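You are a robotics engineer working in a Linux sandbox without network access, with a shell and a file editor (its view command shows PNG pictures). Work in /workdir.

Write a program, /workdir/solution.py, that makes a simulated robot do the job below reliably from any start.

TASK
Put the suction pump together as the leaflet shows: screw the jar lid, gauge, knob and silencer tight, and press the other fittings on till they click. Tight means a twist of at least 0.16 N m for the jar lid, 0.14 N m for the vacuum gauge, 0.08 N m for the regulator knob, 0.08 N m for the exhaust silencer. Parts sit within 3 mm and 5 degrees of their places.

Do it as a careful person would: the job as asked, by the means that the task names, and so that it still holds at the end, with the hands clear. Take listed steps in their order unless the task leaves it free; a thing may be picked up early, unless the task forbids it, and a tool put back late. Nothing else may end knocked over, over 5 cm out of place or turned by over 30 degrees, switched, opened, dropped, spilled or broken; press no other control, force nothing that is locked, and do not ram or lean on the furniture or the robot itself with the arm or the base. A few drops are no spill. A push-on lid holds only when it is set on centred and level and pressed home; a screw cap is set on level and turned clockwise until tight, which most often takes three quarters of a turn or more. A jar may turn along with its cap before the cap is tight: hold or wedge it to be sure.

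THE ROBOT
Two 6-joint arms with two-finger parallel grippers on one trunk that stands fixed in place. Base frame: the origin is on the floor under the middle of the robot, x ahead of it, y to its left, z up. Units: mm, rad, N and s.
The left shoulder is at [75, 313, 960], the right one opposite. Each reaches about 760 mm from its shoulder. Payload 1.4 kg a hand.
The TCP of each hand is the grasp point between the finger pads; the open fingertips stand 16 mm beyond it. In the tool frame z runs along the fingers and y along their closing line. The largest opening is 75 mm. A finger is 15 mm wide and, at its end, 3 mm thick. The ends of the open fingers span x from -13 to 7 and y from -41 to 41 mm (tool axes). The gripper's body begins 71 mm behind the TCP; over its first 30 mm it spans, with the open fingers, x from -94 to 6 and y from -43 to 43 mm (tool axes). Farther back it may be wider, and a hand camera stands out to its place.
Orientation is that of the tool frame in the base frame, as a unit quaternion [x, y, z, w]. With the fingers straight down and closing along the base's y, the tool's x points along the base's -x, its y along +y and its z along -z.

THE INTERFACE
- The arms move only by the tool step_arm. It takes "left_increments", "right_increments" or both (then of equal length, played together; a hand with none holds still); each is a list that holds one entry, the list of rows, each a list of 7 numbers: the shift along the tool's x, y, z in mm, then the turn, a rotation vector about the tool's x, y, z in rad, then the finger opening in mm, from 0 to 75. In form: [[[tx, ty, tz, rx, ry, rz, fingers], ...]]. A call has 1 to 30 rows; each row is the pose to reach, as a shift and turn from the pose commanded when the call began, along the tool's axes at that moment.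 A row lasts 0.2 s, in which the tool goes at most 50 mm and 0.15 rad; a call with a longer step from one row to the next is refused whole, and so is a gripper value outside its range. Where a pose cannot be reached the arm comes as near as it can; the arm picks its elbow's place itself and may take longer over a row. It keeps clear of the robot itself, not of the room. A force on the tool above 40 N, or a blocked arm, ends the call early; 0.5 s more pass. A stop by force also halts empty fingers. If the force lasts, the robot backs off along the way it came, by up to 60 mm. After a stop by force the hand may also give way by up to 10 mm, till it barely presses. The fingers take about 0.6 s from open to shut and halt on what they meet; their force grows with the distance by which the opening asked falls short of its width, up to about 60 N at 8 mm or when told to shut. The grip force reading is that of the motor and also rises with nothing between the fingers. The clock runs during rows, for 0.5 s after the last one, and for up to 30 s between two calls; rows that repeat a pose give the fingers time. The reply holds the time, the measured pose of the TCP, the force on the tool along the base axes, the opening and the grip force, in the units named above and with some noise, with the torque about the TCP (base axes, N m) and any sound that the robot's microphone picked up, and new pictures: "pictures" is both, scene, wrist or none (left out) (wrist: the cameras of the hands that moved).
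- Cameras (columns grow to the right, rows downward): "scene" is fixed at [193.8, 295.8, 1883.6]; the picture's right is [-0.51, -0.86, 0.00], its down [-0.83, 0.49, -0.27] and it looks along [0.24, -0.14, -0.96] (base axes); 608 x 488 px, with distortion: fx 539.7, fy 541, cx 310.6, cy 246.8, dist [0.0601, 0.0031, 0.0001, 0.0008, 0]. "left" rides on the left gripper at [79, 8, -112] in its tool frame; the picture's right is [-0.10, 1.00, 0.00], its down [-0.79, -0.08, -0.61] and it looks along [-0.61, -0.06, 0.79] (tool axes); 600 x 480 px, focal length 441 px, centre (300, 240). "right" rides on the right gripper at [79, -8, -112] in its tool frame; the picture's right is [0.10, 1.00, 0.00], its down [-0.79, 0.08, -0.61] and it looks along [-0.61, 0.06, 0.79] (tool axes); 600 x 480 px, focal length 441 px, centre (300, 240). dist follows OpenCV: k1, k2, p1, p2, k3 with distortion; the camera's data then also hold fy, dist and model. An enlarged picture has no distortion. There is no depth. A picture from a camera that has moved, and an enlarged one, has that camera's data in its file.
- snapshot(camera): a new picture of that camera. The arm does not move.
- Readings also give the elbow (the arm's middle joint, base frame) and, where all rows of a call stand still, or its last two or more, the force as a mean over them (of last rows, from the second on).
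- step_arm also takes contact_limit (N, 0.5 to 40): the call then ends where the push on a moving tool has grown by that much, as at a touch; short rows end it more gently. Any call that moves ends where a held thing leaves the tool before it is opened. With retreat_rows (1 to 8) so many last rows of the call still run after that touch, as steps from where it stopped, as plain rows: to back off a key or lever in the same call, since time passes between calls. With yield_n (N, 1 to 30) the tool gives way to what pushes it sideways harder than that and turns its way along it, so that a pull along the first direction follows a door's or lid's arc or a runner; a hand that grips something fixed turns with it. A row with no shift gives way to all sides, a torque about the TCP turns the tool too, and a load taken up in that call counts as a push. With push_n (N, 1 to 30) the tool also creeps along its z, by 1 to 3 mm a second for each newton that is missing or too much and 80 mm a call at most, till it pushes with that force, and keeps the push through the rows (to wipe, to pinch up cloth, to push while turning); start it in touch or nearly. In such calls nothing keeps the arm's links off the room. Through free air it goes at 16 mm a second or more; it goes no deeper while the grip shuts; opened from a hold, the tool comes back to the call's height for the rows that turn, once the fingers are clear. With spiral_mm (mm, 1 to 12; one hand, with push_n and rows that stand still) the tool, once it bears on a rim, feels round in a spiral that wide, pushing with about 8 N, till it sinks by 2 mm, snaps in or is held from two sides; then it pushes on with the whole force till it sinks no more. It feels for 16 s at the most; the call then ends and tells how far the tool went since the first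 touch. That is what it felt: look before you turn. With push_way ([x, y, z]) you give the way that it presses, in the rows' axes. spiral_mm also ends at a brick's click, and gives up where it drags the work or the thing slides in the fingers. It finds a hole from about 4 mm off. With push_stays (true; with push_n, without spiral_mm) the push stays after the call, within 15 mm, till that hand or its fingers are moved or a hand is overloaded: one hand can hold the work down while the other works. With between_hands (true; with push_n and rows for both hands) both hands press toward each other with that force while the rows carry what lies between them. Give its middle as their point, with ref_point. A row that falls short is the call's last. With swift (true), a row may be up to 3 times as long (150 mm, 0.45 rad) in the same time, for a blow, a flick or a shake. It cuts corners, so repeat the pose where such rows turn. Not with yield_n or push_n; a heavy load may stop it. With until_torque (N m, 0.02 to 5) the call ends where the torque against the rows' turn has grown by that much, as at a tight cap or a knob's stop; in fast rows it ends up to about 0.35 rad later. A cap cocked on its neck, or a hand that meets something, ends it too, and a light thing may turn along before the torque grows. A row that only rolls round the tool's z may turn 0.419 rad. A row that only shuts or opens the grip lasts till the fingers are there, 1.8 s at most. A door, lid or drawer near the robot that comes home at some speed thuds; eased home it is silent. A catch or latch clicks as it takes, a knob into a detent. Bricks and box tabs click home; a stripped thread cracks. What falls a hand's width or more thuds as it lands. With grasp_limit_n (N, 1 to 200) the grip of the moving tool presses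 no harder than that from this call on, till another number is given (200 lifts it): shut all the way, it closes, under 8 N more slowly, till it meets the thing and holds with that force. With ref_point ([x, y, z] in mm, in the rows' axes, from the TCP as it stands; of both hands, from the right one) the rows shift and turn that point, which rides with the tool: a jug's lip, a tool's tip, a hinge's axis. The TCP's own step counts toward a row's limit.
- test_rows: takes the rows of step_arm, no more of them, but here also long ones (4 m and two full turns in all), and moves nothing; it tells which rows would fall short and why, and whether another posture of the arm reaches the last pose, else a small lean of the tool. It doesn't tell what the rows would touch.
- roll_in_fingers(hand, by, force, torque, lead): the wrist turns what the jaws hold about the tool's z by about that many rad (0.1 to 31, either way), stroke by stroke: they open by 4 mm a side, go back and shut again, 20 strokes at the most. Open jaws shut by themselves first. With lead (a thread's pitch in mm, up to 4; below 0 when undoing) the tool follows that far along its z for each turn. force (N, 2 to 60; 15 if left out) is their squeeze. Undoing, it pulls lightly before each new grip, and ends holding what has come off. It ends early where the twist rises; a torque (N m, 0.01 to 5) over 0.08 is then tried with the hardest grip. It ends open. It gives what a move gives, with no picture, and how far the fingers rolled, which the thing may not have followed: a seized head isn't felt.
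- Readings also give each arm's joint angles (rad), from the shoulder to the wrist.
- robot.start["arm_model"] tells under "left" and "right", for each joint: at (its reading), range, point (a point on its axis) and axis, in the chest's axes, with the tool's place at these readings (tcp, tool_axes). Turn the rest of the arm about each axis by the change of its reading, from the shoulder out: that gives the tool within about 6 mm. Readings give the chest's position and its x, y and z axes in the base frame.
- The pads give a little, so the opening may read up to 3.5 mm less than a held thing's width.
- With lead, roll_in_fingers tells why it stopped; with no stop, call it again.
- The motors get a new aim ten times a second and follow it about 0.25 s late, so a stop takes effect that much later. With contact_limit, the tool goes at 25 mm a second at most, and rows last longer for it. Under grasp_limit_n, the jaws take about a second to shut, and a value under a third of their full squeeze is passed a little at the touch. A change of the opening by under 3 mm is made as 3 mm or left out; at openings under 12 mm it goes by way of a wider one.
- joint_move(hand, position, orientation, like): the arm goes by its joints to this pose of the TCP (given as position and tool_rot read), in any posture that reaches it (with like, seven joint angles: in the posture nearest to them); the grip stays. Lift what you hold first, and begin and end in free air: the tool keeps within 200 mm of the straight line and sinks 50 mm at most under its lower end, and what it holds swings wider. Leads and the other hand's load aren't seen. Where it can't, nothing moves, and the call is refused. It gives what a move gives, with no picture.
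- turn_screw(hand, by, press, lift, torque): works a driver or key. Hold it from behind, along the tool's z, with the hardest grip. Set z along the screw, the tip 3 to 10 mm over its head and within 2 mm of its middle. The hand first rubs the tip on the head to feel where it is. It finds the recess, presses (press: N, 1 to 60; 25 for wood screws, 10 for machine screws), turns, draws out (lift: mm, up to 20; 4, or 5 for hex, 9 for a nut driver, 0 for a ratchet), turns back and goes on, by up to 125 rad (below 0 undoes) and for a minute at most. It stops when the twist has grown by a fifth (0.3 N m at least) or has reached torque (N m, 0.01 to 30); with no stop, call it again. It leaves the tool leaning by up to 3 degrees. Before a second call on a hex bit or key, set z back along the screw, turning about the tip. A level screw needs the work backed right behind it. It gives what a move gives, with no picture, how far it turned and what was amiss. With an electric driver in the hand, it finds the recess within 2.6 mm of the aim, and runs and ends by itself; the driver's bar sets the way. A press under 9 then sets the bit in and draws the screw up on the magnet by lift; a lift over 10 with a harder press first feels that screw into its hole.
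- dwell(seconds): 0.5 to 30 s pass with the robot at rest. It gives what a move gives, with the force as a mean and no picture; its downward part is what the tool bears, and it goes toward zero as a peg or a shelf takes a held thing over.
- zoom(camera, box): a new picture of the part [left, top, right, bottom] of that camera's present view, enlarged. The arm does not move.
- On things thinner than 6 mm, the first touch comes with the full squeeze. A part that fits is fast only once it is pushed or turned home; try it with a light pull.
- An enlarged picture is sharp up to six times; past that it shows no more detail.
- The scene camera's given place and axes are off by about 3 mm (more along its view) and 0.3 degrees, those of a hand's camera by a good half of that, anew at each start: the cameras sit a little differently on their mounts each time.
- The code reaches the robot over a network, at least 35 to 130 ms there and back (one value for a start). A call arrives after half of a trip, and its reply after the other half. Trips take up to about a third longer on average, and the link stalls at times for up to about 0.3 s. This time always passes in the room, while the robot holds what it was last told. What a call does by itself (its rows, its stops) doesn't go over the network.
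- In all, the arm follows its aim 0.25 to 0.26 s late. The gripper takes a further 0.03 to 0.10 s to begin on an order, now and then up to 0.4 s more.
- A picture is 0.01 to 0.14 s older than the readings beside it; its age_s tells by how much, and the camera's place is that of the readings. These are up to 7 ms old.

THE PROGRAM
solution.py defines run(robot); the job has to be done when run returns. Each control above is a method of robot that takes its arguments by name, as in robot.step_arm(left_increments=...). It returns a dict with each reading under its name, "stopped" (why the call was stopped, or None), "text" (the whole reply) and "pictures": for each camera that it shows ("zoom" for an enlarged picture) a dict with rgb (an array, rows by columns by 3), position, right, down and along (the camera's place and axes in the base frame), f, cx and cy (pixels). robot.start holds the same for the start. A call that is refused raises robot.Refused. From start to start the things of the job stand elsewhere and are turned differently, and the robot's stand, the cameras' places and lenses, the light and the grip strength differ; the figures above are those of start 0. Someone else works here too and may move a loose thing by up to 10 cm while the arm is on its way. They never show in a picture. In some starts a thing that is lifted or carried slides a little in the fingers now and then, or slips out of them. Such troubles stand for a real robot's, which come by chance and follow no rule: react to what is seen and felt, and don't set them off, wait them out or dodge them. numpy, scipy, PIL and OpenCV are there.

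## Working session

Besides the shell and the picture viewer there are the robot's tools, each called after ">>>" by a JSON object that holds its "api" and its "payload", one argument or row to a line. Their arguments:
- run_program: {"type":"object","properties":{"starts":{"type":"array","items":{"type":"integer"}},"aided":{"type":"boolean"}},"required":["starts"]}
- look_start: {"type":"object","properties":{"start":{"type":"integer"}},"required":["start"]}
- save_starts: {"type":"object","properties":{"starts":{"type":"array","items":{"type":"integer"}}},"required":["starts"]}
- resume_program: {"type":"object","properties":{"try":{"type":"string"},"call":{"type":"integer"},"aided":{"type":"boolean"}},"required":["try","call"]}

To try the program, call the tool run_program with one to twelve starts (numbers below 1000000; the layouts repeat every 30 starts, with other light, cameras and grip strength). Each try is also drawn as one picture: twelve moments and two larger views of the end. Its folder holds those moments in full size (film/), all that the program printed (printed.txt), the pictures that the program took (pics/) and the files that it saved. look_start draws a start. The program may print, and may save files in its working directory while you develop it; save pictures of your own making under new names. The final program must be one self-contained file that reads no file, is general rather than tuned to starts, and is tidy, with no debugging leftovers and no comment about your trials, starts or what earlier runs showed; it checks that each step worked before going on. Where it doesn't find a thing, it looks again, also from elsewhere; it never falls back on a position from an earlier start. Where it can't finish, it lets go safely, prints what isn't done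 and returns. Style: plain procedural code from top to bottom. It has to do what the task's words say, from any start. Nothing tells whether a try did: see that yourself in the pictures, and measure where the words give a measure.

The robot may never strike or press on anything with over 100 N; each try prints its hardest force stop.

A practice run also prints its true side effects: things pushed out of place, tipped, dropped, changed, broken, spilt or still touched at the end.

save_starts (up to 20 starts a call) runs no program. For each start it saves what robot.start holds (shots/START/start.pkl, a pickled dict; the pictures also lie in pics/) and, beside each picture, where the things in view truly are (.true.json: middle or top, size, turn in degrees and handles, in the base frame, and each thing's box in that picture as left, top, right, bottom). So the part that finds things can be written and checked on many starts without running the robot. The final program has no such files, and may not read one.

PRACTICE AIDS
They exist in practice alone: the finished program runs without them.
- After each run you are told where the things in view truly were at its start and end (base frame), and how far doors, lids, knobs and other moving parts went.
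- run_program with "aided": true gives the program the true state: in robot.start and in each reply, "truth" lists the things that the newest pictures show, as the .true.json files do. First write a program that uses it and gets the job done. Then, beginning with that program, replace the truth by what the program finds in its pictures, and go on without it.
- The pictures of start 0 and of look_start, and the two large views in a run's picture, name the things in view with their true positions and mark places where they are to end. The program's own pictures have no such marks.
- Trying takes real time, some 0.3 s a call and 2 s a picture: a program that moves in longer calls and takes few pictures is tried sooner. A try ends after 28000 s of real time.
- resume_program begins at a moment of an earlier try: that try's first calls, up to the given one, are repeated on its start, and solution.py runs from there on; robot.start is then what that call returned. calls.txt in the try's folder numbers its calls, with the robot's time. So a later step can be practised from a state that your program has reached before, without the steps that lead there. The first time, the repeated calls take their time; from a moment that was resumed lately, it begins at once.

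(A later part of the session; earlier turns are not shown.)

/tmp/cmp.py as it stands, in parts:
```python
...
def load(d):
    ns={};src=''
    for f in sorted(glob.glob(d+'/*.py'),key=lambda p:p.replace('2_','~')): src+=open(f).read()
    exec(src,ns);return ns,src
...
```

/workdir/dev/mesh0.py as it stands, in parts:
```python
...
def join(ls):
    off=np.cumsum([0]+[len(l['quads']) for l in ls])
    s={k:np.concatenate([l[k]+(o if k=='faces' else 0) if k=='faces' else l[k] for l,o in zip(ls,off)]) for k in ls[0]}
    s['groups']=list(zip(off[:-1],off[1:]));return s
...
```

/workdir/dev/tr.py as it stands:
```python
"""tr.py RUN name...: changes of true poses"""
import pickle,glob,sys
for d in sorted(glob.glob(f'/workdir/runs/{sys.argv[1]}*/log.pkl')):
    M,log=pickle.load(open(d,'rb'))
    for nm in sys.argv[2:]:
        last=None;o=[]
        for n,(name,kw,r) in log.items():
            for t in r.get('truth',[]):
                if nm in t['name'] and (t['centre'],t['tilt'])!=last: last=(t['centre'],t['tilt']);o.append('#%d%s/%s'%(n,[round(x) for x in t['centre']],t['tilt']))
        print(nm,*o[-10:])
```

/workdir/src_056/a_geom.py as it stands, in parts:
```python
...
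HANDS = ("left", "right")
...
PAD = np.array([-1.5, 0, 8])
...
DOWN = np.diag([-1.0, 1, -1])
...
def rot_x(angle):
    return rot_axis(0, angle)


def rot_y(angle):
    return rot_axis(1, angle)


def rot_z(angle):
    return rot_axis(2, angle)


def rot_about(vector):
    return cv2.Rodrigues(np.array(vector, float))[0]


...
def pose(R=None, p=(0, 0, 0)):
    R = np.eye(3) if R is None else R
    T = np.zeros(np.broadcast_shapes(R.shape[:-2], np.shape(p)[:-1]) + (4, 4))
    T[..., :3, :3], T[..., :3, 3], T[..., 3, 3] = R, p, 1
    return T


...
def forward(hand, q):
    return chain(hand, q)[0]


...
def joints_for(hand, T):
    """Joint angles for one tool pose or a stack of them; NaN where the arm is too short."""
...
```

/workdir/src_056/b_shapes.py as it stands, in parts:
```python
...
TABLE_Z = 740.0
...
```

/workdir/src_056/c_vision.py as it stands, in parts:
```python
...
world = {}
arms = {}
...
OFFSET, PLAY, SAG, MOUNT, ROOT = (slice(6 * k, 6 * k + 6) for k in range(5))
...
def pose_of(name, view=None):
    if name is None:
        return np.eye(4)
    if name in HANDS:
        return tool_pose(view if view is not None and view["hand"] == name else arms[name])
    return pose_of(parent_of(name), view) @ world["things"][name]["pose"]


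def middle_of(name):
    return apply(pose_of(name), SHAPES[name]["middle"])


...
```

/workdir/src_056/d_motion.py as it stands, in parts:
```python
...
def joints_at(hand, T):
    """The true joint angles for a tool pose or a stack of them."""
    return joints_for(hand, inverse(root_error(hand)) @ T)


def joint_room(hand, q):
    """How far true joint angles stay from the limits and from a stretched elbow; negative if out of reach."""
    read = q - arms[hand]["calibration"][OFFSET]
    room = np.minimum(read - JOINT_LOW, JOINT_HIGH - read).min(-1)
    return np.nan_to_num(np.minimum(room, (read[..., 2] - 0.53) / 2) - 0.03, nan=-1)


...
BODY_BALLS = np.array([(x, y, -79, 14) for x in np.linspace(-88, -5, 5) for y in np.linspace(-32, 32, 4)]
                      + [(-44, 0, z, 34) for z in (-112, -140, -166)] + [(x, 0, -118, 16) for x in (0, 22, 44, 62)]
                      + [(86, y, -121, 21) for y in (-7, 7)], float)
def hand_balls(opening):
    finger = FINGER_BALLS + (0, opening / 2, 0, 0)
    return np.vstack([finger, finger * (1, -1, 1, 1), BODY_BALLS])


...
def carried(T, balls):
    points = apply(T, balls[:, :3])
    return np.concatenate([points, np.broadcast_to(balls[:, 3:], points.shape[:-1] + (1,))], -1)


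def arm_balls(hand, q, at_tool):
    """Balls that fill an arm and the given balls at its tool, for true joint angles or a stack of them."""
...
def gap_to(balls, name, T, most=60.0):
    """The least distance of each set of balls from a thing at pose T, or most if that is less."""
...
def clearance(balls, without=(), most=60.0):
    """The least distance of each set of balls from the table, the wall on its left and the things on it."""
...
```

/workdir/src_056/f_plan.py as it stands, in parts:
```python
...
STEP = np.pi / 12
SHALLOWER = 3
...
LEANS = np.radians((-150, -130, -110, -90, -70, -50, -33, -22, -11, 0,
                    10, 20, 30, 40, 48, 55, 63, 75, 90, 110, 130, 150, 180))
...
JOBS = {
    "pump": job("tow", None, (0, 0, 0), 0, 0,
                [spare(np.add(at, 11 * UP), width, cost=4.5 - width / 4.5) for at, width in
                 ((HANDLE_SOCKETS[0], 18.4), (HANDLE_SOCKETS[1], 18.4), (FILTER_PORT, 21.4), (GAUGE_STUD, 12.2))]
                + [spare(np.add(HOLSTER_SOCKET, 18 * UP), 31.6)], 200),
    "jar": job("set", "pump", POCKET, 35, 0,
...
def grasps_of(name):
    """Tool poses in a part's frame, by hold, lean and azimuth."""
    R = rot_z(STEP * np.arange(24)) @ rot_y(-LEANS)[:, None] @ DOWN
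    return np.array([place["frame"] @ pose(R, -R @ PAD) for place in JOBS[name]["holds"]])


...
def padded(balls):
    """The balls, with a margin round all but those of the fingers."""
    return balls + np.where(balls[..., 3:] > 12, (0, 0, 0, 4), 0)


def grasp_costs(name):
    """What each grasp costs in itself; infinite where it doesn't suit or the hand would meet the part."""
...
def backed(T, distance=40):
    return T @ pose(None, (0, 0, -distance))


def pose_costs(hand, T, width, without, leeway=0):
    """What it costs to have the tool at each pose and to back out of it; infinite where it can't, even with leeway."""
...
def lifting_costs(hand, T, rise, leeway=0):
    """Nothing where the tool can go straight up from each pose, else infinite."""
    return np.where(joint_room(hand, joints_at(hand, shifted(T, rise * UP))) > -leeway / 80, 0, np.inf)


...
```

```bash
cd /workdir && sed -n 322,362p runs/056_start54/o.txt | cut -c1-220; cat dev/lk.py; cat src/b_shapes.py | sed -n 1,229p | grep -n -A14 -i "leaflet\|\"handle\"" | head -90
```

```text
1530 #660 == handle None
handle: no grasp suits it
1530 #660 == handle MISSING
1556 #668 found True 4 d[ 0 -1 -1] tilt 3/3 [584.0, -99.0, 775.0] 3
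1556 #668 == handle None
1556 #668 grasp left 2 55 12 hand over twice
1556 #668 grasp left 2 55 12 hand over twice
1556 #668 grasp left 2 55 12 hand over twice
1583 #672 look l pump 0.00/0 d[37 32 -2] tilt 3/180 e3
handle: the handle doesn't show where it was
1586 #673 == handle None
1604 #682 found True 4 d[-1  0  1] tilt 180/180 [543.0, -128.0, 776.0] 180
1604 #682 == handle None
1604 #682 grasp right 4 -150 20 hand over
1619 #684 look r pump 0.61/70 d[0 0 1] tilt 180/180 e4
1622 #686 trim [ 4.3 -3.9  0.9] -> [-0.  -1.3 -1.1] 0.4deg 1
1624 #687 took 14.8 0.53/437 d[3 0 0] tilt 179/180
1626 #688 lifted 46 45
1626 #688 == handle right
1631 #690 look r pump 0.00/0 held 0.18/324 d[1 0 5] tilt 85/85 e0
1636 #692 look l pump 0.66/152 d[3 0 5] tilt 85/85 e8
1641 #694 trim [-0.7 -1.2 -0.3] -> [-0.7 -1.1 -0. ] 0.5deg 1
1642 #695 took 17.4 0.80/177 d[ 3  0 -2] tilt 87/85
1646 #697 == handle left
1660 #700 look l pump 0.59/55 held 0.32/188 d[0 0 0] tilt 1/2 e4
1663 #702 look l pump 0.52/49 held 0.29/193 d[0 0 1] tilt 0/2 e4
1665 #703 trim [-0.8 -1.3  1.5] -> [-0.4 -0.3  1.3] 0.1deg 1
1667 #704 lead_in True [0.7 0.2 5.7] F [0. 0. 1.]
1670 #706 bear 7 [0.2 0.4 3. ] 0.3deg F [2. 0. 5.]
1671 #707 bear 14 [-0.2  0.6  1.1] 0.6deg F [ 2. -1. 11.]
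1673 #708 bear 20 [-0.8  0.7 -0.1] 0.6deg F [ 0. -1. 18.]
1674 #709 TEXT heard: snap
1674 #709 bear 25 [-2.2  0.8 -3.1] 0.9deg F [ 0. -1. 22.]
1676 #710 bear 0 [ 0.1  0.7 -0.1] 0.4deg F [ 0. -1.  4.]
1679 #712 == handle pump
1679 #713 look l pump 0.59/92 d[ 0  0 -1] tilt 0/0 e4
   seat handle 0.49  d[ 0  0 -1] tilt 0/0
The pump is assembled.
1685 #714 end; real 2242 in calls 1628
"""lk.py RUN i j k: draw looks (call numbers); suffix c = crop round the current part"""
exec(open('/workdir/dev/h.py').read())
D=glob.glob(f'/workdir/runs/{sys.argv[1]}*')[0];L=pickle.load(open(D+'/looks.pkl','rb'));ims=[]
ids=sys.argv[2:]
for i in ids:
    v,b,(w,a),n,tr=L[int(i.rstrip('cr'))];world.clear();world.update(w);arms.update(a);v=fat(v,D)
    ims.append(crop(v,n,400,list(w['things']),1.8) if i[-1]=='c' else crop(v,n,400,[],1.8) if i[-1]=='r' else drawn(v,scale=1 if len(ids)<3 else 0.7))
if os.path.exists('/workdir/v/a.png'): os.remove('/workdir/v/a.png')
show(grid(ims,3))
141:    "leaflet": shape([slab(210, 2, 0, [(None, 0), (0, 0), (0, 318), (None, 318)], WHITE, (0, -94, 2), rot_x(-0.61))],
142-                     [block(210, 97 - 0.35 * z, z, z + 53, 0, 0.35 * z) for z in range(0, 265, 53)]),
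143-    "jar": shape([slab(28, 28, 0, [(None, 0), (0, 0), (0, 84), (None, 84)], GLASS),
144-                  lathe([(20.5, 84), (24, 84), (24, 99.3), (22, 99.3), (20.5, 98), (20.5, 84)], GLASS)],
145-                 [block(28, 28, 0, 84), drum(24, 70, 100)]),
146-    "cage": shape([lathe([(0, 0), (11, 0), (12, 1.5), (12, 30), (17, 30), (19.5, 33), (19.5, 36), (24, 36), (24, 38),
147-                          (12, 38), (11.9, 48), (10.5, 48), (9, 45), (9, 3), (0, 3)], WHITE)],
148-                  [drum(12, 0, 48), drum(19.5, 30, 38), drum(24, 36, 38)]),
149-    "ball": shape([lathe([(7.9 * np.sin(a), 8 - 7.9 * np.cos(a)) for a in np.linspace(0, np.pi, 13)], RED)],
150-                  [drum(8, 1, 15)]),
151-    "gasket": shape([lathe([(14, 0), (23.8, 0), (23.8, 5), (14, 5), (14, 0), (23.8, 0)], ORANGE)], [drum(24, 0, 5)]),
152-    "lid": shape([lathe([(0, 22), (24.5, 22), (24.5, 2.5), (27, 0), (29, 0), (29, 24), (27.4, 26.3), (0, 26.3)], BLUE),
153-                  peg(4, 13.3, WHITE, (0, 0, 26.3)), peg(4, 13.3, WHITE, (0, -20.3, 26.3))],
154-                 [drum(29, 0, 26), drum(4, 20, 40), drum(4, 20, 40, 0, -20)]),
155-    "silencer": shape([lathe([(0, 11), (5.2, 11), (5.2, 2.5), (8, 0), (10.5, 0), (10.5, 11.7), (11, 11.7), (12.5, 13.5),
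--
176:    "handle": handle_shape(),
177-}
178-TRAYS = ("jar tray", "fittings tray")
179-LANDMARKS = ("pump",) + TRAYS
180:LEAFLET_STEPS = (("jar",), ("cage",), ("ball",), ("gasket",), ("lid",), ("silencer", "knob", "gauge"),
181:                 ("elbow", "filter"), ("holster", "pipe"), ("wand", "handle"))
182:PARTS = sum(LEAFLET_STEPS, ())
183-
184-
185-def kind(colours, fold, proof, leans=()):
186-    """A thing's telling colours, its symmetry (0 if round), how much outline proves it, and how it may lie."""
187-    rests = [np.eye(3)] + [rot_about(np.radians((*lean, 0))) for lean in leans]
188-    period = 2 * np.pi / fold if fold else 0
189-    return {"colours": np.atleast_1d(colours), "period": period, "rests": rests, "proof": proof}
190-
191-
192-KINDS = {
193-    "pump": kind(CREAM, 1, 0.4),
194-    "jar tray": kind(TEAL, 2, 0.2),
195-    "fittings tray": kind(TEAL, 2, 0.2),
196-    "jar": kind(GLASS, 4, 0.3, ((90, 0),)),
--
209:    "handle": kind(SLATE, 2, 0.32, ((88, 0), (180, 0))),
210-}
211-
212-# Sections of a finger from root to tip: place along the tool's z, front and back along its x, inner and outer face.
213-FINGER = ((-61, 7.4, -100, 3, 24), (-49, 7.4, -100, 3, 21.5), (-39, 7.4, -68, 2.5, 16.6), (-17.3, 7.9, -35, 0.7, 6.85),
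214-          (11.7, 6.7, -9, -0.1, 1.95), (14.0, 6.7, -4.5, -0.1, 0.9))
215-CAMERA_MOUNT = {hand: pose(rot_z(SIDE[hand] * 0.0975) @ rot_y(-0.6585) @ rot_z(np.pi / 2), (78, SIDE[hand] * 7.6, -112))
216-                for hand in HANDS}
217-
218-
219-def hand_shape(opening):
220-    lofts = [slab(52, 80, 0, [(None, -88), (0, -88), (0, -71), (None, -71)], BLACK, (-44, 0, 0))]
221-    for s in (-1, 1):
222-        rings = []
223-        for z, front, back, inner, outer in FINGER:
```

>>> {"api": "look_start", "payload": {
  "start": 54
}}

```text
t: 0.0
left_position: [251.9, 479.5, 995.0]
left_tool_rot: [-0.008, 1.0, 0.003, -0.001]
left_wrist_force: [0.0, 0.1, 0.1]
left_moment: [-0.02, -0.01, -0.03]
left_opening: 75.0
left_grip_force: 0.1
left_joint angles: [-0.649, 0.093, 0.0, 1.67, 1.379, 1.578, -0.634]
left_elbow: [95.1, 327.0, 1222.9]
right_position: [304.9, -134.0, 997.6]
right_tool_rot: [-0.007, 1.0, -0.002, -0.001]
right_wrist_force: [-0.2, -0.1, -0.1]
right_moment: [0.02, 0.0, -0.02]
right_opening: 75.0
right_grip_force: 0.2
right_joint angles: [0.524, 0.241, 0.0, 1.485, 1.419, 1.573, 0.51]
right_elbow: [132.0, -258.0, 1216.1]
chest position: [0.0, 0.2, 960.0]
chest axes: [[1.0, -0.0004, 0.0], [0.0004, 1.0, 0.0], [0.0, 0.0, 1.0]]
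pictures: runs/057_start54/pics/000_scene.png, runs/057_start54/pics/000_right.png, runs/057_start54/pics/000_left.png
```

View /workdir/runs/057_start54/pics/000_scene.png

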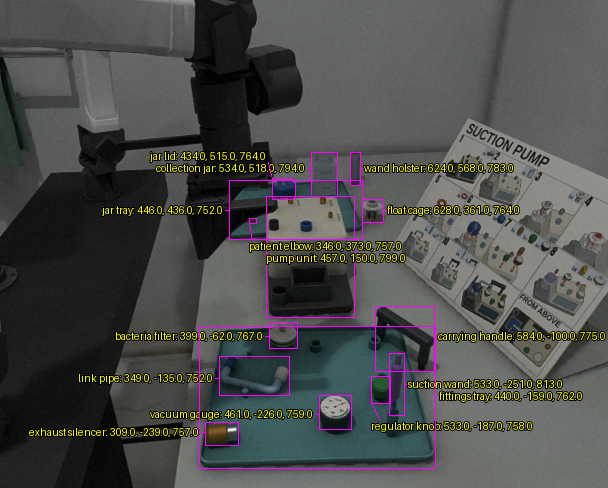

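```bash
cd /workdir && export OMP_NUM_THREADS=1 OPENBLAS_NUM_THREADS=1; python dev/tr.py 056_start54 handle pipe pump | cut -c1-200 | tail -50
```

```text
handle #689[467, 131, 1051]/85 #699[397, 200, 913]/2 #701[399, 198, 894]/2 #703[398, 198, 894]/2 #704[398, 198, 882]/2 #705[398, 198, 881]/2 #706[398, 197, 879]/2 #707[398, 197, 878]/2 #708[398, 197, 
pipe #506[457, 102, 931]/5 #508[456, 104, 918]/5 #510[457, 103, 904]/5 #511[457, 102, 903]/4 #513[457, 104, 901]/1 #514[456, 104, 901]/1 #515[456, 104, 900]/1 #516[456, 104, 900]/0 #674[454, 106, 902]
pump #709[796, 44, 873]/0 #710[457, 151, 799]/0 #710[796, 44, 873]/0 #711[457, 151, 799]/0 #711[796, 44, 873]/0 #712[457, 151, 799]/0 #712[796, 44, 873]/0 #713[457, 151, 799]/0 #713[796, 44, 873]/0 #7
```

```bash
cd /workdir && export OMP_NUM_THREADS=1 OPENBLAS_NUM_THREADS=1; cat dev/tr.py; cat > /tmp/t.py <<'E'
import pickle
M,L=pickle.load(open('/workdir/runs/056_start54/log.pkl','rb'))
for n in range(660,690):
    name,kw,r=L[n]
    tr={t['name']:t for t in r.get('truth',[])}
    h=tr.get('carrying handle');p=tr.get('link pipe')
    k=[x for x in kw if 'incre' in x]
    print(n,name,k[0][:5] if k else kw.get('camera',''),len(kw[k[0]][0]) if k else '',r.get('t'),r.get('left_position'),r.get('left_wrist_force'),r.get('right_position'),h and (h['centre'],h.get('tilt'),h.get('yaw')),p and (p['centre'],p.get('tilt')))
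E
python /tmp/t.py
```

```text
"""tr.py RUN name...: changes of true poses"""
import pickle,glob,sys
for d in sorted(glob.glob(f'/workdir/runs/{sys.argv[1]}*/log.pkl')):
    M,log=pickle.load(open(d,'rb'))
    for nm in sys.argv[2:]:
        last=None;o=[]
        for n,(name,kw,r) in log.items():
            for t in r.get('truth',[]):
                if nm in t['name'] and (t['centre'],t['tilt'])!=last: last=(t['centre'],t['tilt']);o.append('#%d%s/%s'%(n,[round(x) for x in t['centre']],t['tilt']))
        print(nm,*o[-10:])
660 snapshot right  None None None None ([584.0, -99.0, 775.0], 3, -54.0) ([456.0, 104.0, 900.0], 0)
661 step_arm right 10 1544.8 [192.4, 464.2, 1016.5] [-0.4, -1.4, -1.6] [414.8, -205.2, 884.0] ([584.0, -99.0, 775.0], 3, -54.0) ([456.0, 104.0, 900.0], 0)
662 snapshot right  None None None None ([584.0, -99.0, 775.0], 3, -54.0) ([456.0, 104.0, 900.0], 0)
663 step_arm right 15 1548.5 [192.4, 464.2, 1016.5] [-1.0, -1.1, -1.2] [487.0, -99.0, 928.8] ([584.0, -99.0, 775.0], 3, -54.0) ([456.0, 104.0, 900.0], 0)
664 snapshot right  None None None None ([584.0, -99.0, 775.0], 3, -54.0) ([456.0, 104.0, 900.0], 0)
665 step_arm right 15 1552.3 [192.4, 464.2, 1016.5] [-0.3, -1.2, -1.8] [539.4, -267.9, 888.6] ([584.0, -99.0, 775.0], 3, -54.0) ([456.0, 104.0, 900.0], 0)
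666 snapshot right  None None None None ([584.0, -99.0, 775.0], 3, -54.0) ([456.0, 104.0, 900.0], 0)
667 step_arm right 13 1555.7 [192.4, 464.2, 1016.5] [-0.8, -1.6, -1.4] [530.5, -213.4, 934.9] ([584.0, -99.0, 775.0], 3, -54.0) ([456.0, 104.0, 900.0], 0)
668 snapshot right  None None None None ([584.0, -99.0, 775.0], 3, -54.0) ([456.0, 104.0, 900.0], 0)
669 step_arm right 27 1574.8 [192.4, 464.3, 1016.5] [-1.0, -0.9, -1.5] [180.3, -455.4, 1022.2] ([584.0, -99.0, 775.0], 3, -54.0) ([456.0, 104.0, 900.0], 0)
670 step_arm left_ 16 1579.5 [631.3, 233.9, 974.4] [-4.6, 0.0, -0.6] [180.2, -455.3, 1022.1] ([584.0, -99.0, 775.0], 3, -54.0) ([456.0, 104.0, 900.0], 0)
671 step_arm left_ 15 1583.2 [584.3, -106.9, 810.7] [-2.6, 0.9, 0.3] [180.2, -455.3, 1022.1] ([543.0, -128.0, 776.0], 180, -54.0) ([456.0, 104.0, 900.0], 0)
672 snapshot left  None None None None ([543.0, -128.0, 776.0], 180, -54.0) ([456.0, 104.0, 900.0], 0)
673 step_arm left_ 6 1585.5 [577.6, -98.5, 820.4] [3.4, -2.6, -0.3] [180.2, -455.3, 1022.1] ([543.0, -128.0, 776.0], 180, -54.0) ([456.0, 104.0, 900.0], 0)
674 step_arm left_ 25 1591.1 [193.7, 462.0, 1018.2] [1.8, 1.6, 1.7] [180.1, -455.3, 1022.1] ([543.0, -128.0, 776.0], 180, -54.0) ([454.0, 106.0, 902.0], 2)
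675 step_arm right 17 1595.2 [193.6, 462.0, 1018.2] [2.2, 1.4, 1.9] [376.6, -124.9, 891.8] ([543.0, -128.0, 776.0], 180, -54.0) ([454.0, 106.0, 902.0], 2)
676 snapshot right  None None None None ([543.0, -128.0, 776.0], 180, -54.0) ([454.0, 106.0, 902.0], 2)
677 step_arm right 12 1598.4 [193.6, 462.0, 1018.2] [1.5, 1.1, 1.5] [493.0, -29.7, 912.5] ([543.0, -128.0, 776.0], 180, -54.0) ([454.0, 106.0, 902.0], 2)
678 snapshot right  None None None None ([543.0, -128.0, 776.0], 180, -54.0) ([454.0, 106.0, 902.0], 2)
679 step_arm right 13 1601.7 [193.6, 462.0, 1018.2] [2.2, 1.7, 1.5] [516.9, -197.7, 984.0] ([543.0, -128.0, 776.0], 180, -54.0) ([454.0, 106.0, 902.0], 2)
680 snapshot right  None None None None ([543.0, -128.0, 776.0], 180, -54.0) ([454.0, 106.0, 902.0], 2)
681 step_arm right 9 1604.4 [193.6, 462.0, 1018.2] [1.2, 1.6, 1.4] [504.3, -145.8, 925.8] ([543.0, -128.0, 776.0], 180, -54.0) ([454.0, 106.0, 902.0], 2)
682 snapshot right  None None None None ([543.0, -128.0, 776.0], 180, -54.0) ([454.0, 106.0, 902.0], 2)
683 step_arm right 16 1618.7 [193.6, 462.0, 1018.2] [2.4, 1.1, 1.2] [493.8, -99.7, 806.9] ([543.0, -128.0, 776.0], 180, -54.0) ([454.0, 106.0, 902.0], 2)
684 snapshot right  None None None None ([543.0, -128.0, 776.0], 180, -54.0) ([454.0, 106.0, 902.0], 2)
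685 step_arm right 7 1621.3 [193.6, 462.0, 1018.2] [1.3, 1.4, 1.4] [517.2, -94.3, 772.6] ([543.0, -128.0, 776.0], 180, -54.0) ([454.0, 106.0, 902.0], 2)
686 step_arm right 2 1622.3 [193.6, 462.0, 1018.2] [1.3, 1.6, 1.3] [521.0, -97.0, 773.9] None None
687 step_arm right 1 1624.1 [193.6, 462.0, 1018.2] [1.8, 0.5, 1.6] [521.1, -97.1, 773.9] ([543.0, -127.0, 777.0], 180, -55.0) ([454.0, 106.0, 902.0], 2)
688 step_arm right 8 1626.3 [193.6, 462.0, 1018.2] [2.7, 1.8, 1.0] [521.2, -97.5, 819.4] ([543.0, -127.0, 821.0], 180, -55.0) ([454.0, 106.0, 902.0], 2)
689 step_arm right 19 1631.0 [193.6, 462.0, 1018.2] [1.1, 1.8, 0.2] [457.5, 124.0, 1081.9] ([467.0, 131.0, 1051.0], 85, 17.0) ([454.0, 106.0, 902.0], 2)
```

```bash
cd /workdir && export OMP_NUM_THREADS=1 OPENBLAS_NUM_THREADS=1; grep -n -A14 "def handle_shape" src/b_shapes.py; cat > /tmp/t.py <<'E'
exec(open('/workdir/dev/h.py').read())
(w,a),n,tr=pickle.load(open('/workdir/runs/056_start54/cp_668.pkl','rb'));world.update(w);arms.update(a)
name='handle';T=pose_of(name);print(T.round(2),TABLE_Z)
G=grasps_of(name);C=grasp_costs(name)
for hand in HANDS:
  for k,place in enumerate(JOBS[name]['holds']):
    idx=np.argwhere(C[k]<np.inf)
    tools=backed(T@G[k][C[k]<np.inf],SHALLOWER)
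    q=joints_at(hand,tools)
    room=np.minimum(joint_room(hand,q),joint_room(hand,joints_at(hand,backed(tools))))
    low=carried(tools,BODY_BALLS);lo=(low[...,2]-low[...,3]).min(-1)-TABLE_Z
    print(hand,k,len(idx),'reach',(room>0).sum(),'low ok',((room>0)&(lo>3)).sum())
    for j in np.argsort(-room)[:6]:
        if room[j]<-0.12: continue
        width=place['width'];balls=hand_balls(width+10)
        at,behind=arm_balls(hand,q[j],balls),carried(backed(tools[j]),balls)
        shut=carried(tools[j],hand_balls(width)[balls[:,2]>5]);grown=np.concatenate([shut,padded(at)],-2)
        print('    lean',round(np.degrees(LEANS[idx[j][0]])),'side',idx[j][1],'room %.3f'%room[j],'lo %.0f'%lo[j],'grown %.1f'%clearance(grown,[name],20),'beside %.1f %.1f'%(clearance(at+(0,0,9,0),[name],14),clearance(behind,[name],14)),'lift',lifting_costs(hand,tools[j],50),q[j].round(2))
E
python /tmp/t.py
```

```text
127:def handle_shape():
128-    bar = [(None, 51), (3, 51), (0.9, 51.9), (0, 54), (0, 62), (0.9, 64.1), (3, 65), (None, 65)]
129-    leg = [(0, 0), (4.3, 0), (5.4, 1.8), (5.4, 15.7), (7.9, 15.7), (7.9, 51)]
130-    lofts = [slab(50.9, 8.8, 3, bar, SLATE)] + [lathe(leg, SLATE, (x, 0, 0)) for x in (-42, 42)]
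131-    bulk = [block(51, 9, 51, 65, corner=3)] + [drum(r, low, 55, x) for x in (-42, 42) for r, low in ((5.5, 0), (8, 15))]
132-    return shape(lofts, bulk)
133-
134-
135-SHAPES = {
136-    "pump": pump_shape(),
137-    "jar tray": tray_shape([(85, 90, 16, 20), (85, -5, 8, 4)],
138-                           [(0, -5, 19, 10), (0, -5, 12, 18), (60.3, -95, 3.2, 12)]),
139-    "fittings tray": tray_shape([(-87, 100, 9.5, 15.5), (-3, 100, 9.5, 15.5), (85, 100, 7.3, 39.5), (-85, 5, 10.4, 14)],
140-                                [(-70.3, -100, 3.2, 14), (12.9, -100, 4.3, 14)]),
141-    "leaflet": shape([slab(210, 2, 0, [(None, 0), (0, 0), (0, 318), (None, 318)], WHITE, (0, -94, 2), rot_x(-0.61))],
[[ -0.59  -0.8    0.02 587.6 ]
 [  0.8   -0.6   -0.04 -95.88]
 [  0.05  -0.01   1.   741.61]
 [  0.     0.     0.     1.  ]] 740.0
left 0 46 reach 5 low ok 3
    lean 75 side 12 room 0.442 lo -6 grown -42.9 beside -36.1 -40.2 lift 0.0 [ 0.57  1.07  1.48 -0.64  1.22 -0.12]
    lean 63 side 12 room 0.347 lo 27 grown -35.6 beside -32.9 -37.5 lift 0.0 [ 0.58  1.06  1.29 -0.22  1.27 -0.18]
    lean 90 side 12 room 0.249 lo -44 grown -53.7 beside -49.7 -43.0 lift 0.0 [ 0.55  1.2   1.54 -1.12  1.19 -0.02]
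    lean 55 side 12 room 0.243 lo 49 grown -22.5 beside -15.1 -30.8 lift 0.0 [ 0.6   1.11  1.08  0.08  1.31 -0.21]
    lean 48 side 12 room 0.103 lo 68 grown -11.3 beside -7.3 -26.4 lift 0.0 [ 0.61  1.21  0.8   0.38  1.34 -0.24]
left 1 286 reach 0 low ok 0
left 2 229 reach 0 low ok 0
    lean 55 side 12 room -0.013 lo 28 grown 7.4 beside 14.0 -0.8 lift inf [ 0.62  1.4   0.57  0.29  1.32 -0.2 ]
left 3 286 reach 32 low ok 9
    lean 75 side 12 room 0.551 lo -38 grown -71.7 beside -61.8 -44.8 lift 0.0 [ 0.53  1.06  1.7  -0.85  1.19 -0.13]
    lean 75 side 14 room 0.521 lo -39 grown -43.3 beside -30.3 -27.5 lift 0.0 [ 0.71  1.06  1.72 -0.88  1.87  0.07]
    lean 63 side 13 room 0.512 lo -6 grown -39.9 beside -35.3 -26.5 lift 0.0 [ 0.63  0.99  1.62 -0.51  1.54 -0.04]
    lean 75 side 15 room 0.505 lo -41 grown -44.7 beside -31.7 -32.3 lift 0.0 [ 0.79  1.1   1.6  -0.76  2.19  0.18]
    lean 63 side 14 room 0.497 lo -7 grown -18.7 beside -11.0 -10.4 lift 0.0 [ 0.7   1.    1.59 -0.48  1.83  0.12]
    lean 75 side 13 room 0.486 lo -38 grown -46.6 beside -42.6 -26.2 lift 0.0 [ 0.62  1.05  1.75 -0.91  1.53 -0.03]
left 4 229 reach 19 low ok 8
    lean 75 side 12 room 0.557 lo -23 grown -59.9 beside -57.1 -38.3 lift 0.0 [ 0.53  1.02  1.71 -0.81  1.19 -0.13]
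    lean 75 side 13 room 0.526 lo -23 grown -47.0 beside -42.9 -31.0 lift 0.0 [ 0.62  1.    1.76 -0.88  1.53 -0.03]
    lean 63 side 13 room 0.512 lo 9 grown -38.9 beside -34.9 -23.1 lift 0.0 [ 0.63  0.95  1.62 -0.47  1.54 -0.04]
    lean 75 side 11 room 0.486 lo -23 grown -46.3 beside -42.3 -31.3 lift 0.0 [ 0.46  1.06  1.57 -0.65  0.88 -0.26]
    lean 63 side 12 room 0.485 lo 10 grown -57.0 beside -44.0 -34.5 lift 0.0 [ 0.55  0.97  1.56 -0.4   1.24 -0.2 ]
    lean 55 side 13 room 0.435 lo 31 grown -30.5 beside -24.5 -24.2 lift 0.0 [ 0.63  0.96  1.46 -0.19  1.55 -0.04]
left 5 18 reach 3 low ok 3
    lean -110 side 0 room 0.235 lo 14 grown -33.4 beside -22.5 -4.5 lift 0.0 [ 0.77  1.39  1.33 -1.1   1.76 -1.58]
    lean -130 side 0 room 0.212 lo 12 grown -35.8 beside -22.8 2.9 lift 0.0 [ 0.87  1.52  1.02 -0.92  2.2  -1.58]
    lean 75 side 12 room 0.135 lo 16 grown -48.1 beside -38.9 -0.3 lift 0.0 [ 0.43  1.58  0.86 -0.8   0.81  1.54]
left 6 18 reach 1 low ok 1
    lean -150 side 0 room 0.162 lo 12 grown -36.5 beside -23.5 6.8 lift 0.0 [ 0.92  1.57  0.92 -0.86  2.61 -1.57]
right 0 46 reach 0 low ok 0
right 1 286 reach 8 low ok 0
    lean 75 side 19 room 0.554 lo -52 grown -56.0 beside -43.0 -42.4 lift 0.0 [ 0.09  1.12  1.7  -0.9   0.78 -0.19]
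    lean 75 side 18 room 0.418 lo -50 grown -54.2 beside -41.2 -40.1 lift 0.0 [ 0.16  1.08  1.84 -1.05  1.1  -0.07]
    lean 75 side 20 room 0.364 lo -54 grown -57.5 beside -44.5 -44.4 lift 0.0 [ 0.04  1.19  1.48 -0.59  0.49 -0.4 ]
    lean 75 side 21 room 0.154 lo -55 grown -58.8 beside -45.8 -45.9 lift 0.0 [ 0.02  1.34  1.01  0.19  0.26 -0.9 ]
    lean 90 side 20 room 0.133 lo -90 grown -94.1 beside -81.1 -91.3 lift 0.0 [ 0.01  1.43  1.41 -1.34  0.43  0.13]
    lean 63 side 21 room 0.091 lo -23 grown -29.4 beside -20.2 -6.0 lift 0.0 [ 0.05  1.34  0.82  0.6   0.46 -1.11]
right 2 229 reach 3 low ok 1
    lean 90 side 20 room 0.147 lo -75 grown -79.1 beside -66.1 -76.3 lift 0.0 [ 0.01  1.38  1.44 -1.33  0.42  0.13]
    lean -70 side 9 room 0.017 lo -32 grown -41.0 beside -32.0 -28.8 lift 0.0 [-0.02  1.53  0.78  0.48  0.32  1.99]
    lean -50 side 9 room 0.013 lo 9 grown -10.9 beside -1.9 12.8 lift 0.0 [0.01 1.47 0.64 0.88 0.66 1.83]
    lean 90 side 21 room -0.066 lo -76 grown -80.2 beside -67.2 -77.7 lift 0.0 [-0.01  1.59  1.02 -1.36  0.14  0.37]
right 3 286 reach 19 low ok 6
    lean 75 side 15 room 0.633 lo -41 grown -44.7 beside -31.7 -32.3 lift 0.0 [ 0.63  1.01  1.86 -0.88  2.29  0.33]
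    lean 63 side 15 room 0.586 lo -8 grown -19.9 beside -9.9 -0.8 lift 0.0 [ 0.59  0.92  1.76 -0.47  2.18  0.46]
    lean 63 side 14 room 0.473 lo -7 grown -16.7 beside -9.7 -10.4 lift 0.0 [ 0.64  0.99  1.54 -0.11  2.41  0.74]
    lean 75 side 14 room 0.445 lo -39 grown -43.3 beside -30.3 -27.5 lift 0.0 [ 0.69  1.05  1.65 -0.51  2.57  0.57]
    lean 55 side 14 room 0.423 lo 15 grown -5.5 beside 1.5 -6.1 lift 0.0 [0.61 0.98 1.44 0.11 2.29 0.8 ]
    lean 75 side 16 room 0.392 lo -42 grown -46.4 beside -33.4 -31.4 lift 0.0 [ 0.55  0.99  1.98 -1.08  1.97  0.19]
right 4 229 reach 10 low ok 5
    lean 90 side 14 room 0.293 lo -62 grown -66.1 beside -53.1 -60.6 lift 0.0 [ 0.72  1.2   1.67 -1.17  2.7   0.15]
    lean 75 side 13 room 0.277 lo -23 grown -35.4 beside -31.7 -31.0 lift 0.0 [0.71 1.14 1.24 0.25 2.77 1.04]
    lean 63 side 13 room 0.268 lo 9 grown -33.2 beside -29.2 -23.1 lift 0.0 [0.67 1.12 1.13 0.51 2.56 1.14]
    lean 55 side 13 room 0.231 lo 31 grown -28.5 beside -24.5 -24.2 lift 0.0 [0.63 1.12 1.06 0.64 2.42 1.16]
    lean -50 side 1 room 0.179 lo 24 grown -42.6 beside -29.6 -34.9 lift 0.0 [ 0.72  1.22  1.06  0.66  2.36 -1.83]
    lean -33 side 1 room 0.157 lo 61 grown -16.8 beside -12.8 -17.1 lift 0.0 [ 0.65  1.18  0.95  0.85  2.06 -1.85]
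right 5 18 reach 1 low ok 1
    lean -110 side 0 room 0.258 lo 14 grown -33.0 beside -22.0 -4.5 lift 0.0 [ 0.58  1.27  1.69 -1.23  2.73  1.74]
    lean -130 side 0 room -0.040 lo 12 grown -35.8 beside -22.8 2.9 lift 0.0 [ 0.47  1.25  1.88 -1.49  2.27  1.66]
    lean -150 side 12 room -0.058 lo 10 grown -43.6 beside -30.6 -6.9 lift 0.0 [ 0.09  1.35  1.68 -1.53  0.5  -1.45]
right 6 18 reach 0 low ok 0
```

```bash
cd /workdir && export OMP_NUM_THREADS=1 OPENBLAS_NUM_THREADS=1; cat > /tmp/t.py <<'E'
exec(open('/workdir/dev/h.py').read())
(w,a),n,tr=pickle.load(open('/workdir/runs/056_start54/cp_668.pkl','rb'));world.update(w);arms.update(a)
M,L=pickle.load(open('/workdir/runs/056_start54/log.pkl','rb'))
print('leaflet',middle_of('leaflet'),tr['suction pump leaflet']['centre'])
for m in M:
    if m['n'] in (671,673,674):
        print(m['n'],m['by'],m['rows'],m['q0'].round(2),m['q'].round(2),m['c'].round(2))
        T=forward('left',m['c0'])
        for n in ((670,671) if m['n']==671 else (m['n'],)):
            rows=np.array(L[n][1]['left_increments'][0])
            P=T@pose(rot_about(rows[:,3:6]),rows[:,:3]);T=P[-1]
            for p,row in list(zip(P,rows))[(-9 if n==671 else 99 if n==670 else 0):(None if n!=674 else 12)]:
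                q=joints_for('left',p)+arms['left']['calibration'][OFFSET]
                b=arm_balls('left',q,hand_balls(row[6]))
                def g(bb):
                    d={k:gap_to(bb,k,pose_of(k)) for k in world['things']};k=min(d,key=d.get);return '%s %.0f'%(k,d[k])
                print('  ',n,p[:3,3].round(),q.round(2),row[6],'links',g(b[:10]),'| body',g(b[-len(BODY_BALLS):]),'| fingers',g(b[10:-len(BODY_BALLS)]),'| pipe %.0f'%gap_to(b,'pipe',pose_of('pipe')))
# tilt needed
T=pose_of('handle')
for x in (-23,0,23):
  for roll in (0,5,10,15,20,25,30):
    best=-9
    for s in (-1,1):
        R = rot_z(STEP * np.array([0,12])) @ rot_y(-LEANS)[:, None] @ DOWN
        G=T@pose(rot_x(np.radians(s*roll)),(x,0,57))@pose(R,-R@PAD)
        c=pose_costs('right',backed(G,3).reshape(-1,4,4),18,['handle'])+lifting_costs('right',backed(G,3).reshape(-1,4,4),50)
        best=max(best,(c<np.inf).sum())
    print(x,roll,best,end=' | ')
  print()
E
python /tmp/t.py
```

```text
leaflet [803.67  38.01 872.34] [796.0, 44.0, 873.0]
671 travel 30 [-0.91 -0.14  1.8   1.39  1.56  0.01] [ 0.6   1.16  0.96  0.12  1.29 -0.19] [ 0.6   1.19  0.94  0.11  1.28 -0.21]Traceback (most recent call last):
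  File "/tmp/t.py", line 11, in <module>
    P=T@pose(rot_about(rows[:,3:6]),rows[:,:3]);T=P[-1]
             ~~~~~~~~~^^^^^^^^^^^^^
  File "/workdir/src/a_geom.py", line 51, in rot_about
    return cv2.Rodrigues(np.array(vector, float))[0]
           ~~~~~~~~~~~~~^^^^^^^^^^^^^^^^^^^^^^^^^
cv2.error: OpenCV(4.12.0) /io/opencv/modules/calib3d/src/calibration_base.cpp:131: error: (-2:Unspecified error) in function 'void cv::Rodrigues(cv::InputArray, cv::OutputArray, cv::OutputArray)'
> Input matrix must be 1x3 or 3x1 for a rotation vector, or 3x3 for a rotation matrix:
>     '((srcSz == Size(3, 1) || srcSz == Size(1, 3)) && srccn == 1) || (srcSz == Size(1, 1) && srccn == 3) || (srcSz == Size(3, 3) && srccn == 1)'
> where
>     'srcSz' is [3 x 16]
```

```bash
cd /workdir && export OMP_NUM_THREADS=1 OPENBLAS_NUM_THREADS=1; sed -i 's/rot_about(rows\[:,3:6\])/Rotation.from_rotvec(rows[:,3:6]).as_matrix()/' /tmp/t.py; python /tmp/t.py
```

```text
leaflet [803.67  38.01 872.34] [796.0, 44.0, 873.0]
671 travel 30 [-0.91 -0.14  1.8   1.39  1.56  0.01] [ 0.6   1.16  0.96  0.12  1.29 -0.19] [ 0.6   1.19  0.94  0.11  1.28 -0.21]
   671 [648.  -5. 911.] [ 0.43  0.94  1.05  0.14  1.36 -0.18] 41.8 links pipe 58 | body lid 37 | fingers pump 60 | pipe 51
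   671 [635. -30. 885.] [ 0.47  0.99  1.02  0.15  1.35 -0.19] 41.8 links pipe 40 | body lid 21 | fingers pump 60 | pipe 40
   671 [621. -54. 859.] [ 0.51  1.05  1.    0.16  1.33 -0.2 ] 41.8 links elbow 27 | body lid 13 | fingers handle 49 | pipe 27
   671 [604. -76. 834.] [ 0.55  1.1   0.97  0.16  1.32 -0.21] 41.8 links elbow 5 | body jar 3 | fingers handle 15 | pipe 23
   671 [588. -96. 810.] [ 0.59  1.15  0.95  0.16  1.31 -0.22] 41.8 links elbow -6 | body jar -1 | fingers handle 3 | pipe 25
   671 [ 584. -108.  802.] [ 0.6   1.18  0.95  0.12  1.3  -0.22] 41.8 links elbow -4 | body pump 3 | fingers handle 10 | pipe 29
   671 [ 582. -109.  798.] [ 0.61  1.18  0.95  0.12  1.3  -0.22] 41.8 links elbow -4 | body pump 2 | fingers handle 7 | pipe 29
   671 [ 582. -108.  799.] [ 0.61  1.18  0.95  0.12  1.3  -0.22] 41.8 links elbow -4 | body pump 2 | fingers handle 8 | pipe 29
   671 [ 582. -108.  799.] [ 0.61  1.18  0.95  0.12  1.3  -0.22] 41.8 links elbow -4 | body pump 2 | fingers handle 8 | pipe 29
673 glide 6 [ 0.6   1.16  0.96  0.12  1.29 -0.19] [ 0.6   1.09  1.07  0.07  1.29 -0.2 ] [ 0.59  1.05  1.08  0.07  1.27 -0.21]
   673 [ 588. -106.  838.] [ 0.6   1.09  1.01  0.09  1.3  -0.21] 41.8 links elbow 4 | body jar 7 | fingers handle 22 | pipe 28
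   673 [ 585. -101.  842.] [ 0.59  1.06  1.05  0.08  1.29 -0.22] 41.8 links elbow 2 | body jar 1 | fingers handle 25 | pipe 23
   673 [583. -99. 843.] [ 0.59  1.04  1.08  0.07  1.29 -0.22] 41.8 links elbow 2 | body jar -2 | fingers handle 26 | pipe 21
   673 [582. -98. 843.] [ 0.59  1.04  1.08  0.08  1.29 -0.22] 41.8 links elbow 2 | body jar -3 | fingers handle 26 | pipe 20
   673 [582. -98. 843.] [ 0.59  1.04  1.08  0.08  1.29 -0.22] 41.8 links elbow 2 | body jar -3 | fingers handle 26 | pipe 20
   673 [582. -98. 843.] [ 0.59  1.04  1.08  0.08  1.29 -0.22] 41.8 links elbow 2 | body jar -3 | fingers handle 26 | pipe 20
674 travel 25 [ 0.6   1.09  1.07  0.07  1.29 -0.2 ] [-0.9  -0.15  1.8   1.39  1.55  0.01] [-0.91 -0.16  1.81  1.4   1.56  0.02]
   674 [589. -68. 843.] [ 0.55  1.01  1.1   0.14  1.33 -0.19] 41.8 links elbow 5 | body jar -12 | fingers handle 23 | pipe 10
   674 [599. -29. 852.] [ 0.5   0.96  1.13  0.19  1.34 -0.18] 41.8 links pipe 12 | body lid -12 | fingers handle 40 | pipe 12
   674 [606.   6. 861.] [ 0.44  0.92  1.16  0.24  1.35 -0.17] 41.8 links pipe 24 | body lid 3 | fingers pump 60 | pipe 24
   674 [611.  41. 870.] [ 0.39  0.87  1.18  0.29  1.36 -0.16] 41.8 links pipe 35 | body filter 7 | fingers pump 60 | pipe 10
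   674 [613.  77. 879.] [ 0.33  0.83  1.21  0.34  1.37 -0.16] 41.8 links pipe 45 | body pipe 5 | fingers pump 60 | pipe 5
   674 [612. 114. 887.] [ 0.28  0.78  1.24  0.39  1.38 -0.15] 41.8 links pipe 58 | body pipe 18 | fingers pump 60 | pipe 18
   674 [608. 150. 896.] [ 0.22  0.74  1.27  0.44  1.39 -0.14] 41.8 links pump 60 | body gauge 38 | fingers pump 60 | pipe 41
   674 [601. 185. 905.] [ 0.16  0.69  1.29  0.49  1.4  -0.13] 41.8 links pump 60 | body silencer 45 | fingers pump 60 | pipe 60
   674 [591. 219. 913.] [ 0.11  0.65  1.32  0.54  1.41 -0.13] 41.8 links pump 60 | body silencer 54 | fingers pump 60 | pipe 60
   674 [578. 253. 922.] [ 0.05  0.6   1.35  0.59  1.42 -0.12] 41.8 links pump 60 | body pump 60 | fingers pump 60 | pipe 60
   674 [562. 286. 930.] [-0.02  0.55  1.38  0.65  1.43 -0.11] 41.8 links pump 60 | body pump 60 | fingers gauge 58 | pipe 60
   674 [544. 317. 938.] [-0.08  0.5   1.41  0.7   1.44 -0.1 ] 41.8 links pump 60 | body pump 60 | fingers pump 60 | pipe 60
-23 0 0 | -23 5 0 | -23 10 2 | -23 15 6 | -23 20 8 | -23 25 10 | -23 30 11 | 
0 0 0 | 0 5 0 | 0 10 3 | 0 15 7 | 0 20 9 | 0 25 11 | 0 30 11 | 
23 0 0 | 23 5 0 | 23 10 2 | 23 15 5 | 23 20 8 | 23 25 10 | 23 30 10 | 
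```

```bash
cd /workdir && cat > dev/kn.py <<'E'
"""kn.py RUN: true pose changes of things that are not near a closed hand, during travel moves"""
import pickle,glob,sys,numpy as np
for d in sorted(glob.glob(f'/workdir/runs/{sys.argv[1]}*/log.pkl')):
    M,log=pickle.load(open(d,'rb'));by={};prev=0
    for m in M:
        for n in range(prev+1,m['n']+1): by[n]=(m['by'],m['hand'])
        prev=m['n']
    last={};o=[];rd=None
    for n,(name,kw,r) in log.items():
        if name!='snapshot': rd=r
        for t in r.get('truth',[]):
            k=t['name'];c=np.array(t['centre'])
            if k in last:
                n0,c0,t0=last[k];dd=np.linalg.norm(c-c0)
                moves={by.get(j,('?',))[0] for j in range(n0+1,n+1) if log[j][0]!='snapshot'}
                held=any(np.linalg.norm(np.array(rd[h+'_position'])-c)<75 and rd[h+'_grip_force']>3 for h in('left','right'))
                if (dd>1.9 or abs(t['tilt']-t0)>1) and moves<={'travel'} and not held: o.append('#%d %s %.0fmm %d>%d'%(n,k.split()[-1],dd,t0,t['tilt']))
            last[k]=(n,c,t['tilt'])
    print(d.split('/')[-2],'; '.join(o[:12]))
E
python dev/kn.py 053; python dev/kn.py 054; python dev/kn.py 056
```

```text
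053_start153 
053_start155 
053_start160 #152 jar 53mm 0>0
053_start163 
053_start166 #81 jar 55mm 0>90; #82 jar 10mm 90>90; #83 jar 11mm 90>90
053_start169 
054_start182 
054_start185 
054_start186 #81 jar 68mm 0>0
054_start189 
054_start191 
054_start192 
054_start194 
054_start196 #282 knob 51mm 0>0
054_start197 #81 jar 30mm 0>0
054_start199 #207 handle 0mm 0>2; #229 wand 36mm 0>3; #229 filter 21mm 0>0; #229 pipe 15mm 97>97; #229 gauge 24mm 0>0; #229 knob 29mm 0>0; #229 silencer 48mm 90>90; #229 handle 28mm 0>2; #229 tray 23mm 0>0; #231 wand 10mm 3>2; #231 filter 9mm 0>0; #231 pipe 6mm 97>97
056_start25 
056_start50 
056_start51 
056_start52 
056_start53 
056_start54 #671 handle 50mm 3>180; #674 cage 3mm 0>1; #674 lid 2mm 0>1; #674 elbow 2mm 0>1; #674 filter 1mm 0>2; #674 pipe 3mm 0>2
056_start56 
056_start57 
056_start58 #229 handle 83mm 82>88
056_start59 
```

```bash
cd /workdir && awk '/#19[0-9] |#2[0-4][0-9] /' runs/054_start199/o.txt | cut -c1-170; cat > /tmp/t.py <<'E'
import pickle
M,L=pickle.load(open('/workdir/runs/054_start199/log.pkl','rb'))
for n in range(203,236):
    name,kw,r=L[n]
    if name=='snapshot': continue
    tr={t['name']:t for t in r.get('truth',[])}
    h=tr.get('fittings tray');p=tr.get('exhaust silencer');g=tr.get('carrying handle')
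    k=[x for x in kw if 'incre' in x]
    print(n,k[0][:5] if k else name,len(kw[k[0]][0]) if k else '',r.get('t'),r.get('right_position'),r.get('right_wrist_force'),h and (h['centre'],h.get('yaw')),p and (p['centre'],p.get('tilt')),g and (g['centre'],g['tilt']))
E
python /tmp/t.py | cut -c1-200 | sed -n '3,6p;20,32p'
```

```text
 383 #195 turn True 2/180 Mz 0.01 grip 23.0
 398 #205 == silencer None
 398 #205 grasp left 3 90 21 hand over
 398 #205 grasp left 3 90 21 hand over
 414 #208 look l pump 0.00/0 d[ 1 -2  0] tilt 90/90 e1
 420 #213 trim [ -1.4   5.6 -10.5] -> [ -4.5   8.1 -11.7] 3.5deg 4
 424 #215 == silencer None
 424 #215 grasp left 3 90 21 hand over
 424 #215 grasp left 3 90 21 hand over
 427 #217 look l pump 0.00/0 d[-22  21   0] tilt 90/90 e2
 429 #218 == silencer None
 450 #228 found True 4 d[ 1 -1  0] tilt 92/90 [509.0, -240.0, 757.0] 90
 450 #228 == silencer None
 450 #228 grasp right 3 -90 6 hand over
 461 #230 look r pump 0.00/0 d[ 14 -17   0] tilt 92/90 e4
 461 #230 == silencer None
 463 #231 TEXT stopped in row 4 (right hand): the held thing left the tool; the commanded pose is now the measured one
 464 #233 == silencer MISSING
207 left_ 19 413.8 [190.5, -451.3, 1016.8] [-0.4, 0.0, -0.4] ([391.0, -156.0, 762.0], -97.0) ([490.0, -215.0, 757.0], 90) ([496.0, -124.0, 777.0], 2)
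209 left_ 8 416.3 [190.5, -451.3, 1016.8] [-0.3, 0.4, 0.4] ([393.0, -158.0, 762.0], -97.0) ([495.0, -221.0, 756.0], 90) ([498.0, -126.0, 777.0], 2)
210 left_ 2 417.2 [190.5, -451.3, 1016.8] [0.7, 0.5, 0.1] ([393.0, -158.0, 762.0], -97.0) ([497.0, -223.0, 756.0], 90) ([498.0, -126.0, 777.0], 2)
211 left_ 2 418.2 [190.5, -451.3, 1016.8] [-0.2, -0.9, 1.0] ([393.0, -158.0, 762.0], -97.0) ([507.0, -238.0, 757.0], 90) ([498.0, -126.0, 777.0], 2)
231 right 16 462.8 [492.6, -213.7, 857.1] [0.5, 0.4, 0.8] ([404.0, -136.0, 762.0], -90.0) ([515.0, -186.0, 757.0], 90) ([504.0, -91.0, 777.0], 2)
232 joint_move  463.5 [492.6, -213.7, 857.0] [0.6, 0.0, 0.9] ([404.0, -136.0, 762.0], -90.0) ([515.0, -186.0, 757.0], 90) ([504.0, -91.0, 777.0], 2)
233 joint_move  464.3 [492.7, -214.0, 857.0] [0.7, -0.4, 0.2] ([404.0, -136.0, 762.0], -90.0) ([515.0, -186.0, 757.0], 90) ([504.0, -91.0, 777.0], 2)
234 right 16 468.2 [191.9, -454.4, 1018.6] [1.2, -0.5, 0.8] None ([515.0, -186.0, 757.0], 90) ([504.0, -91.0, 777.0], 2)
235 left_ 22 473.4 [192.0, -454.2, 1018.5] [0.7, -1.4, 1.6] None ([515.0, -186.0, 757.0], 90) ([504.0, -91.0, 777.0], 2)
```

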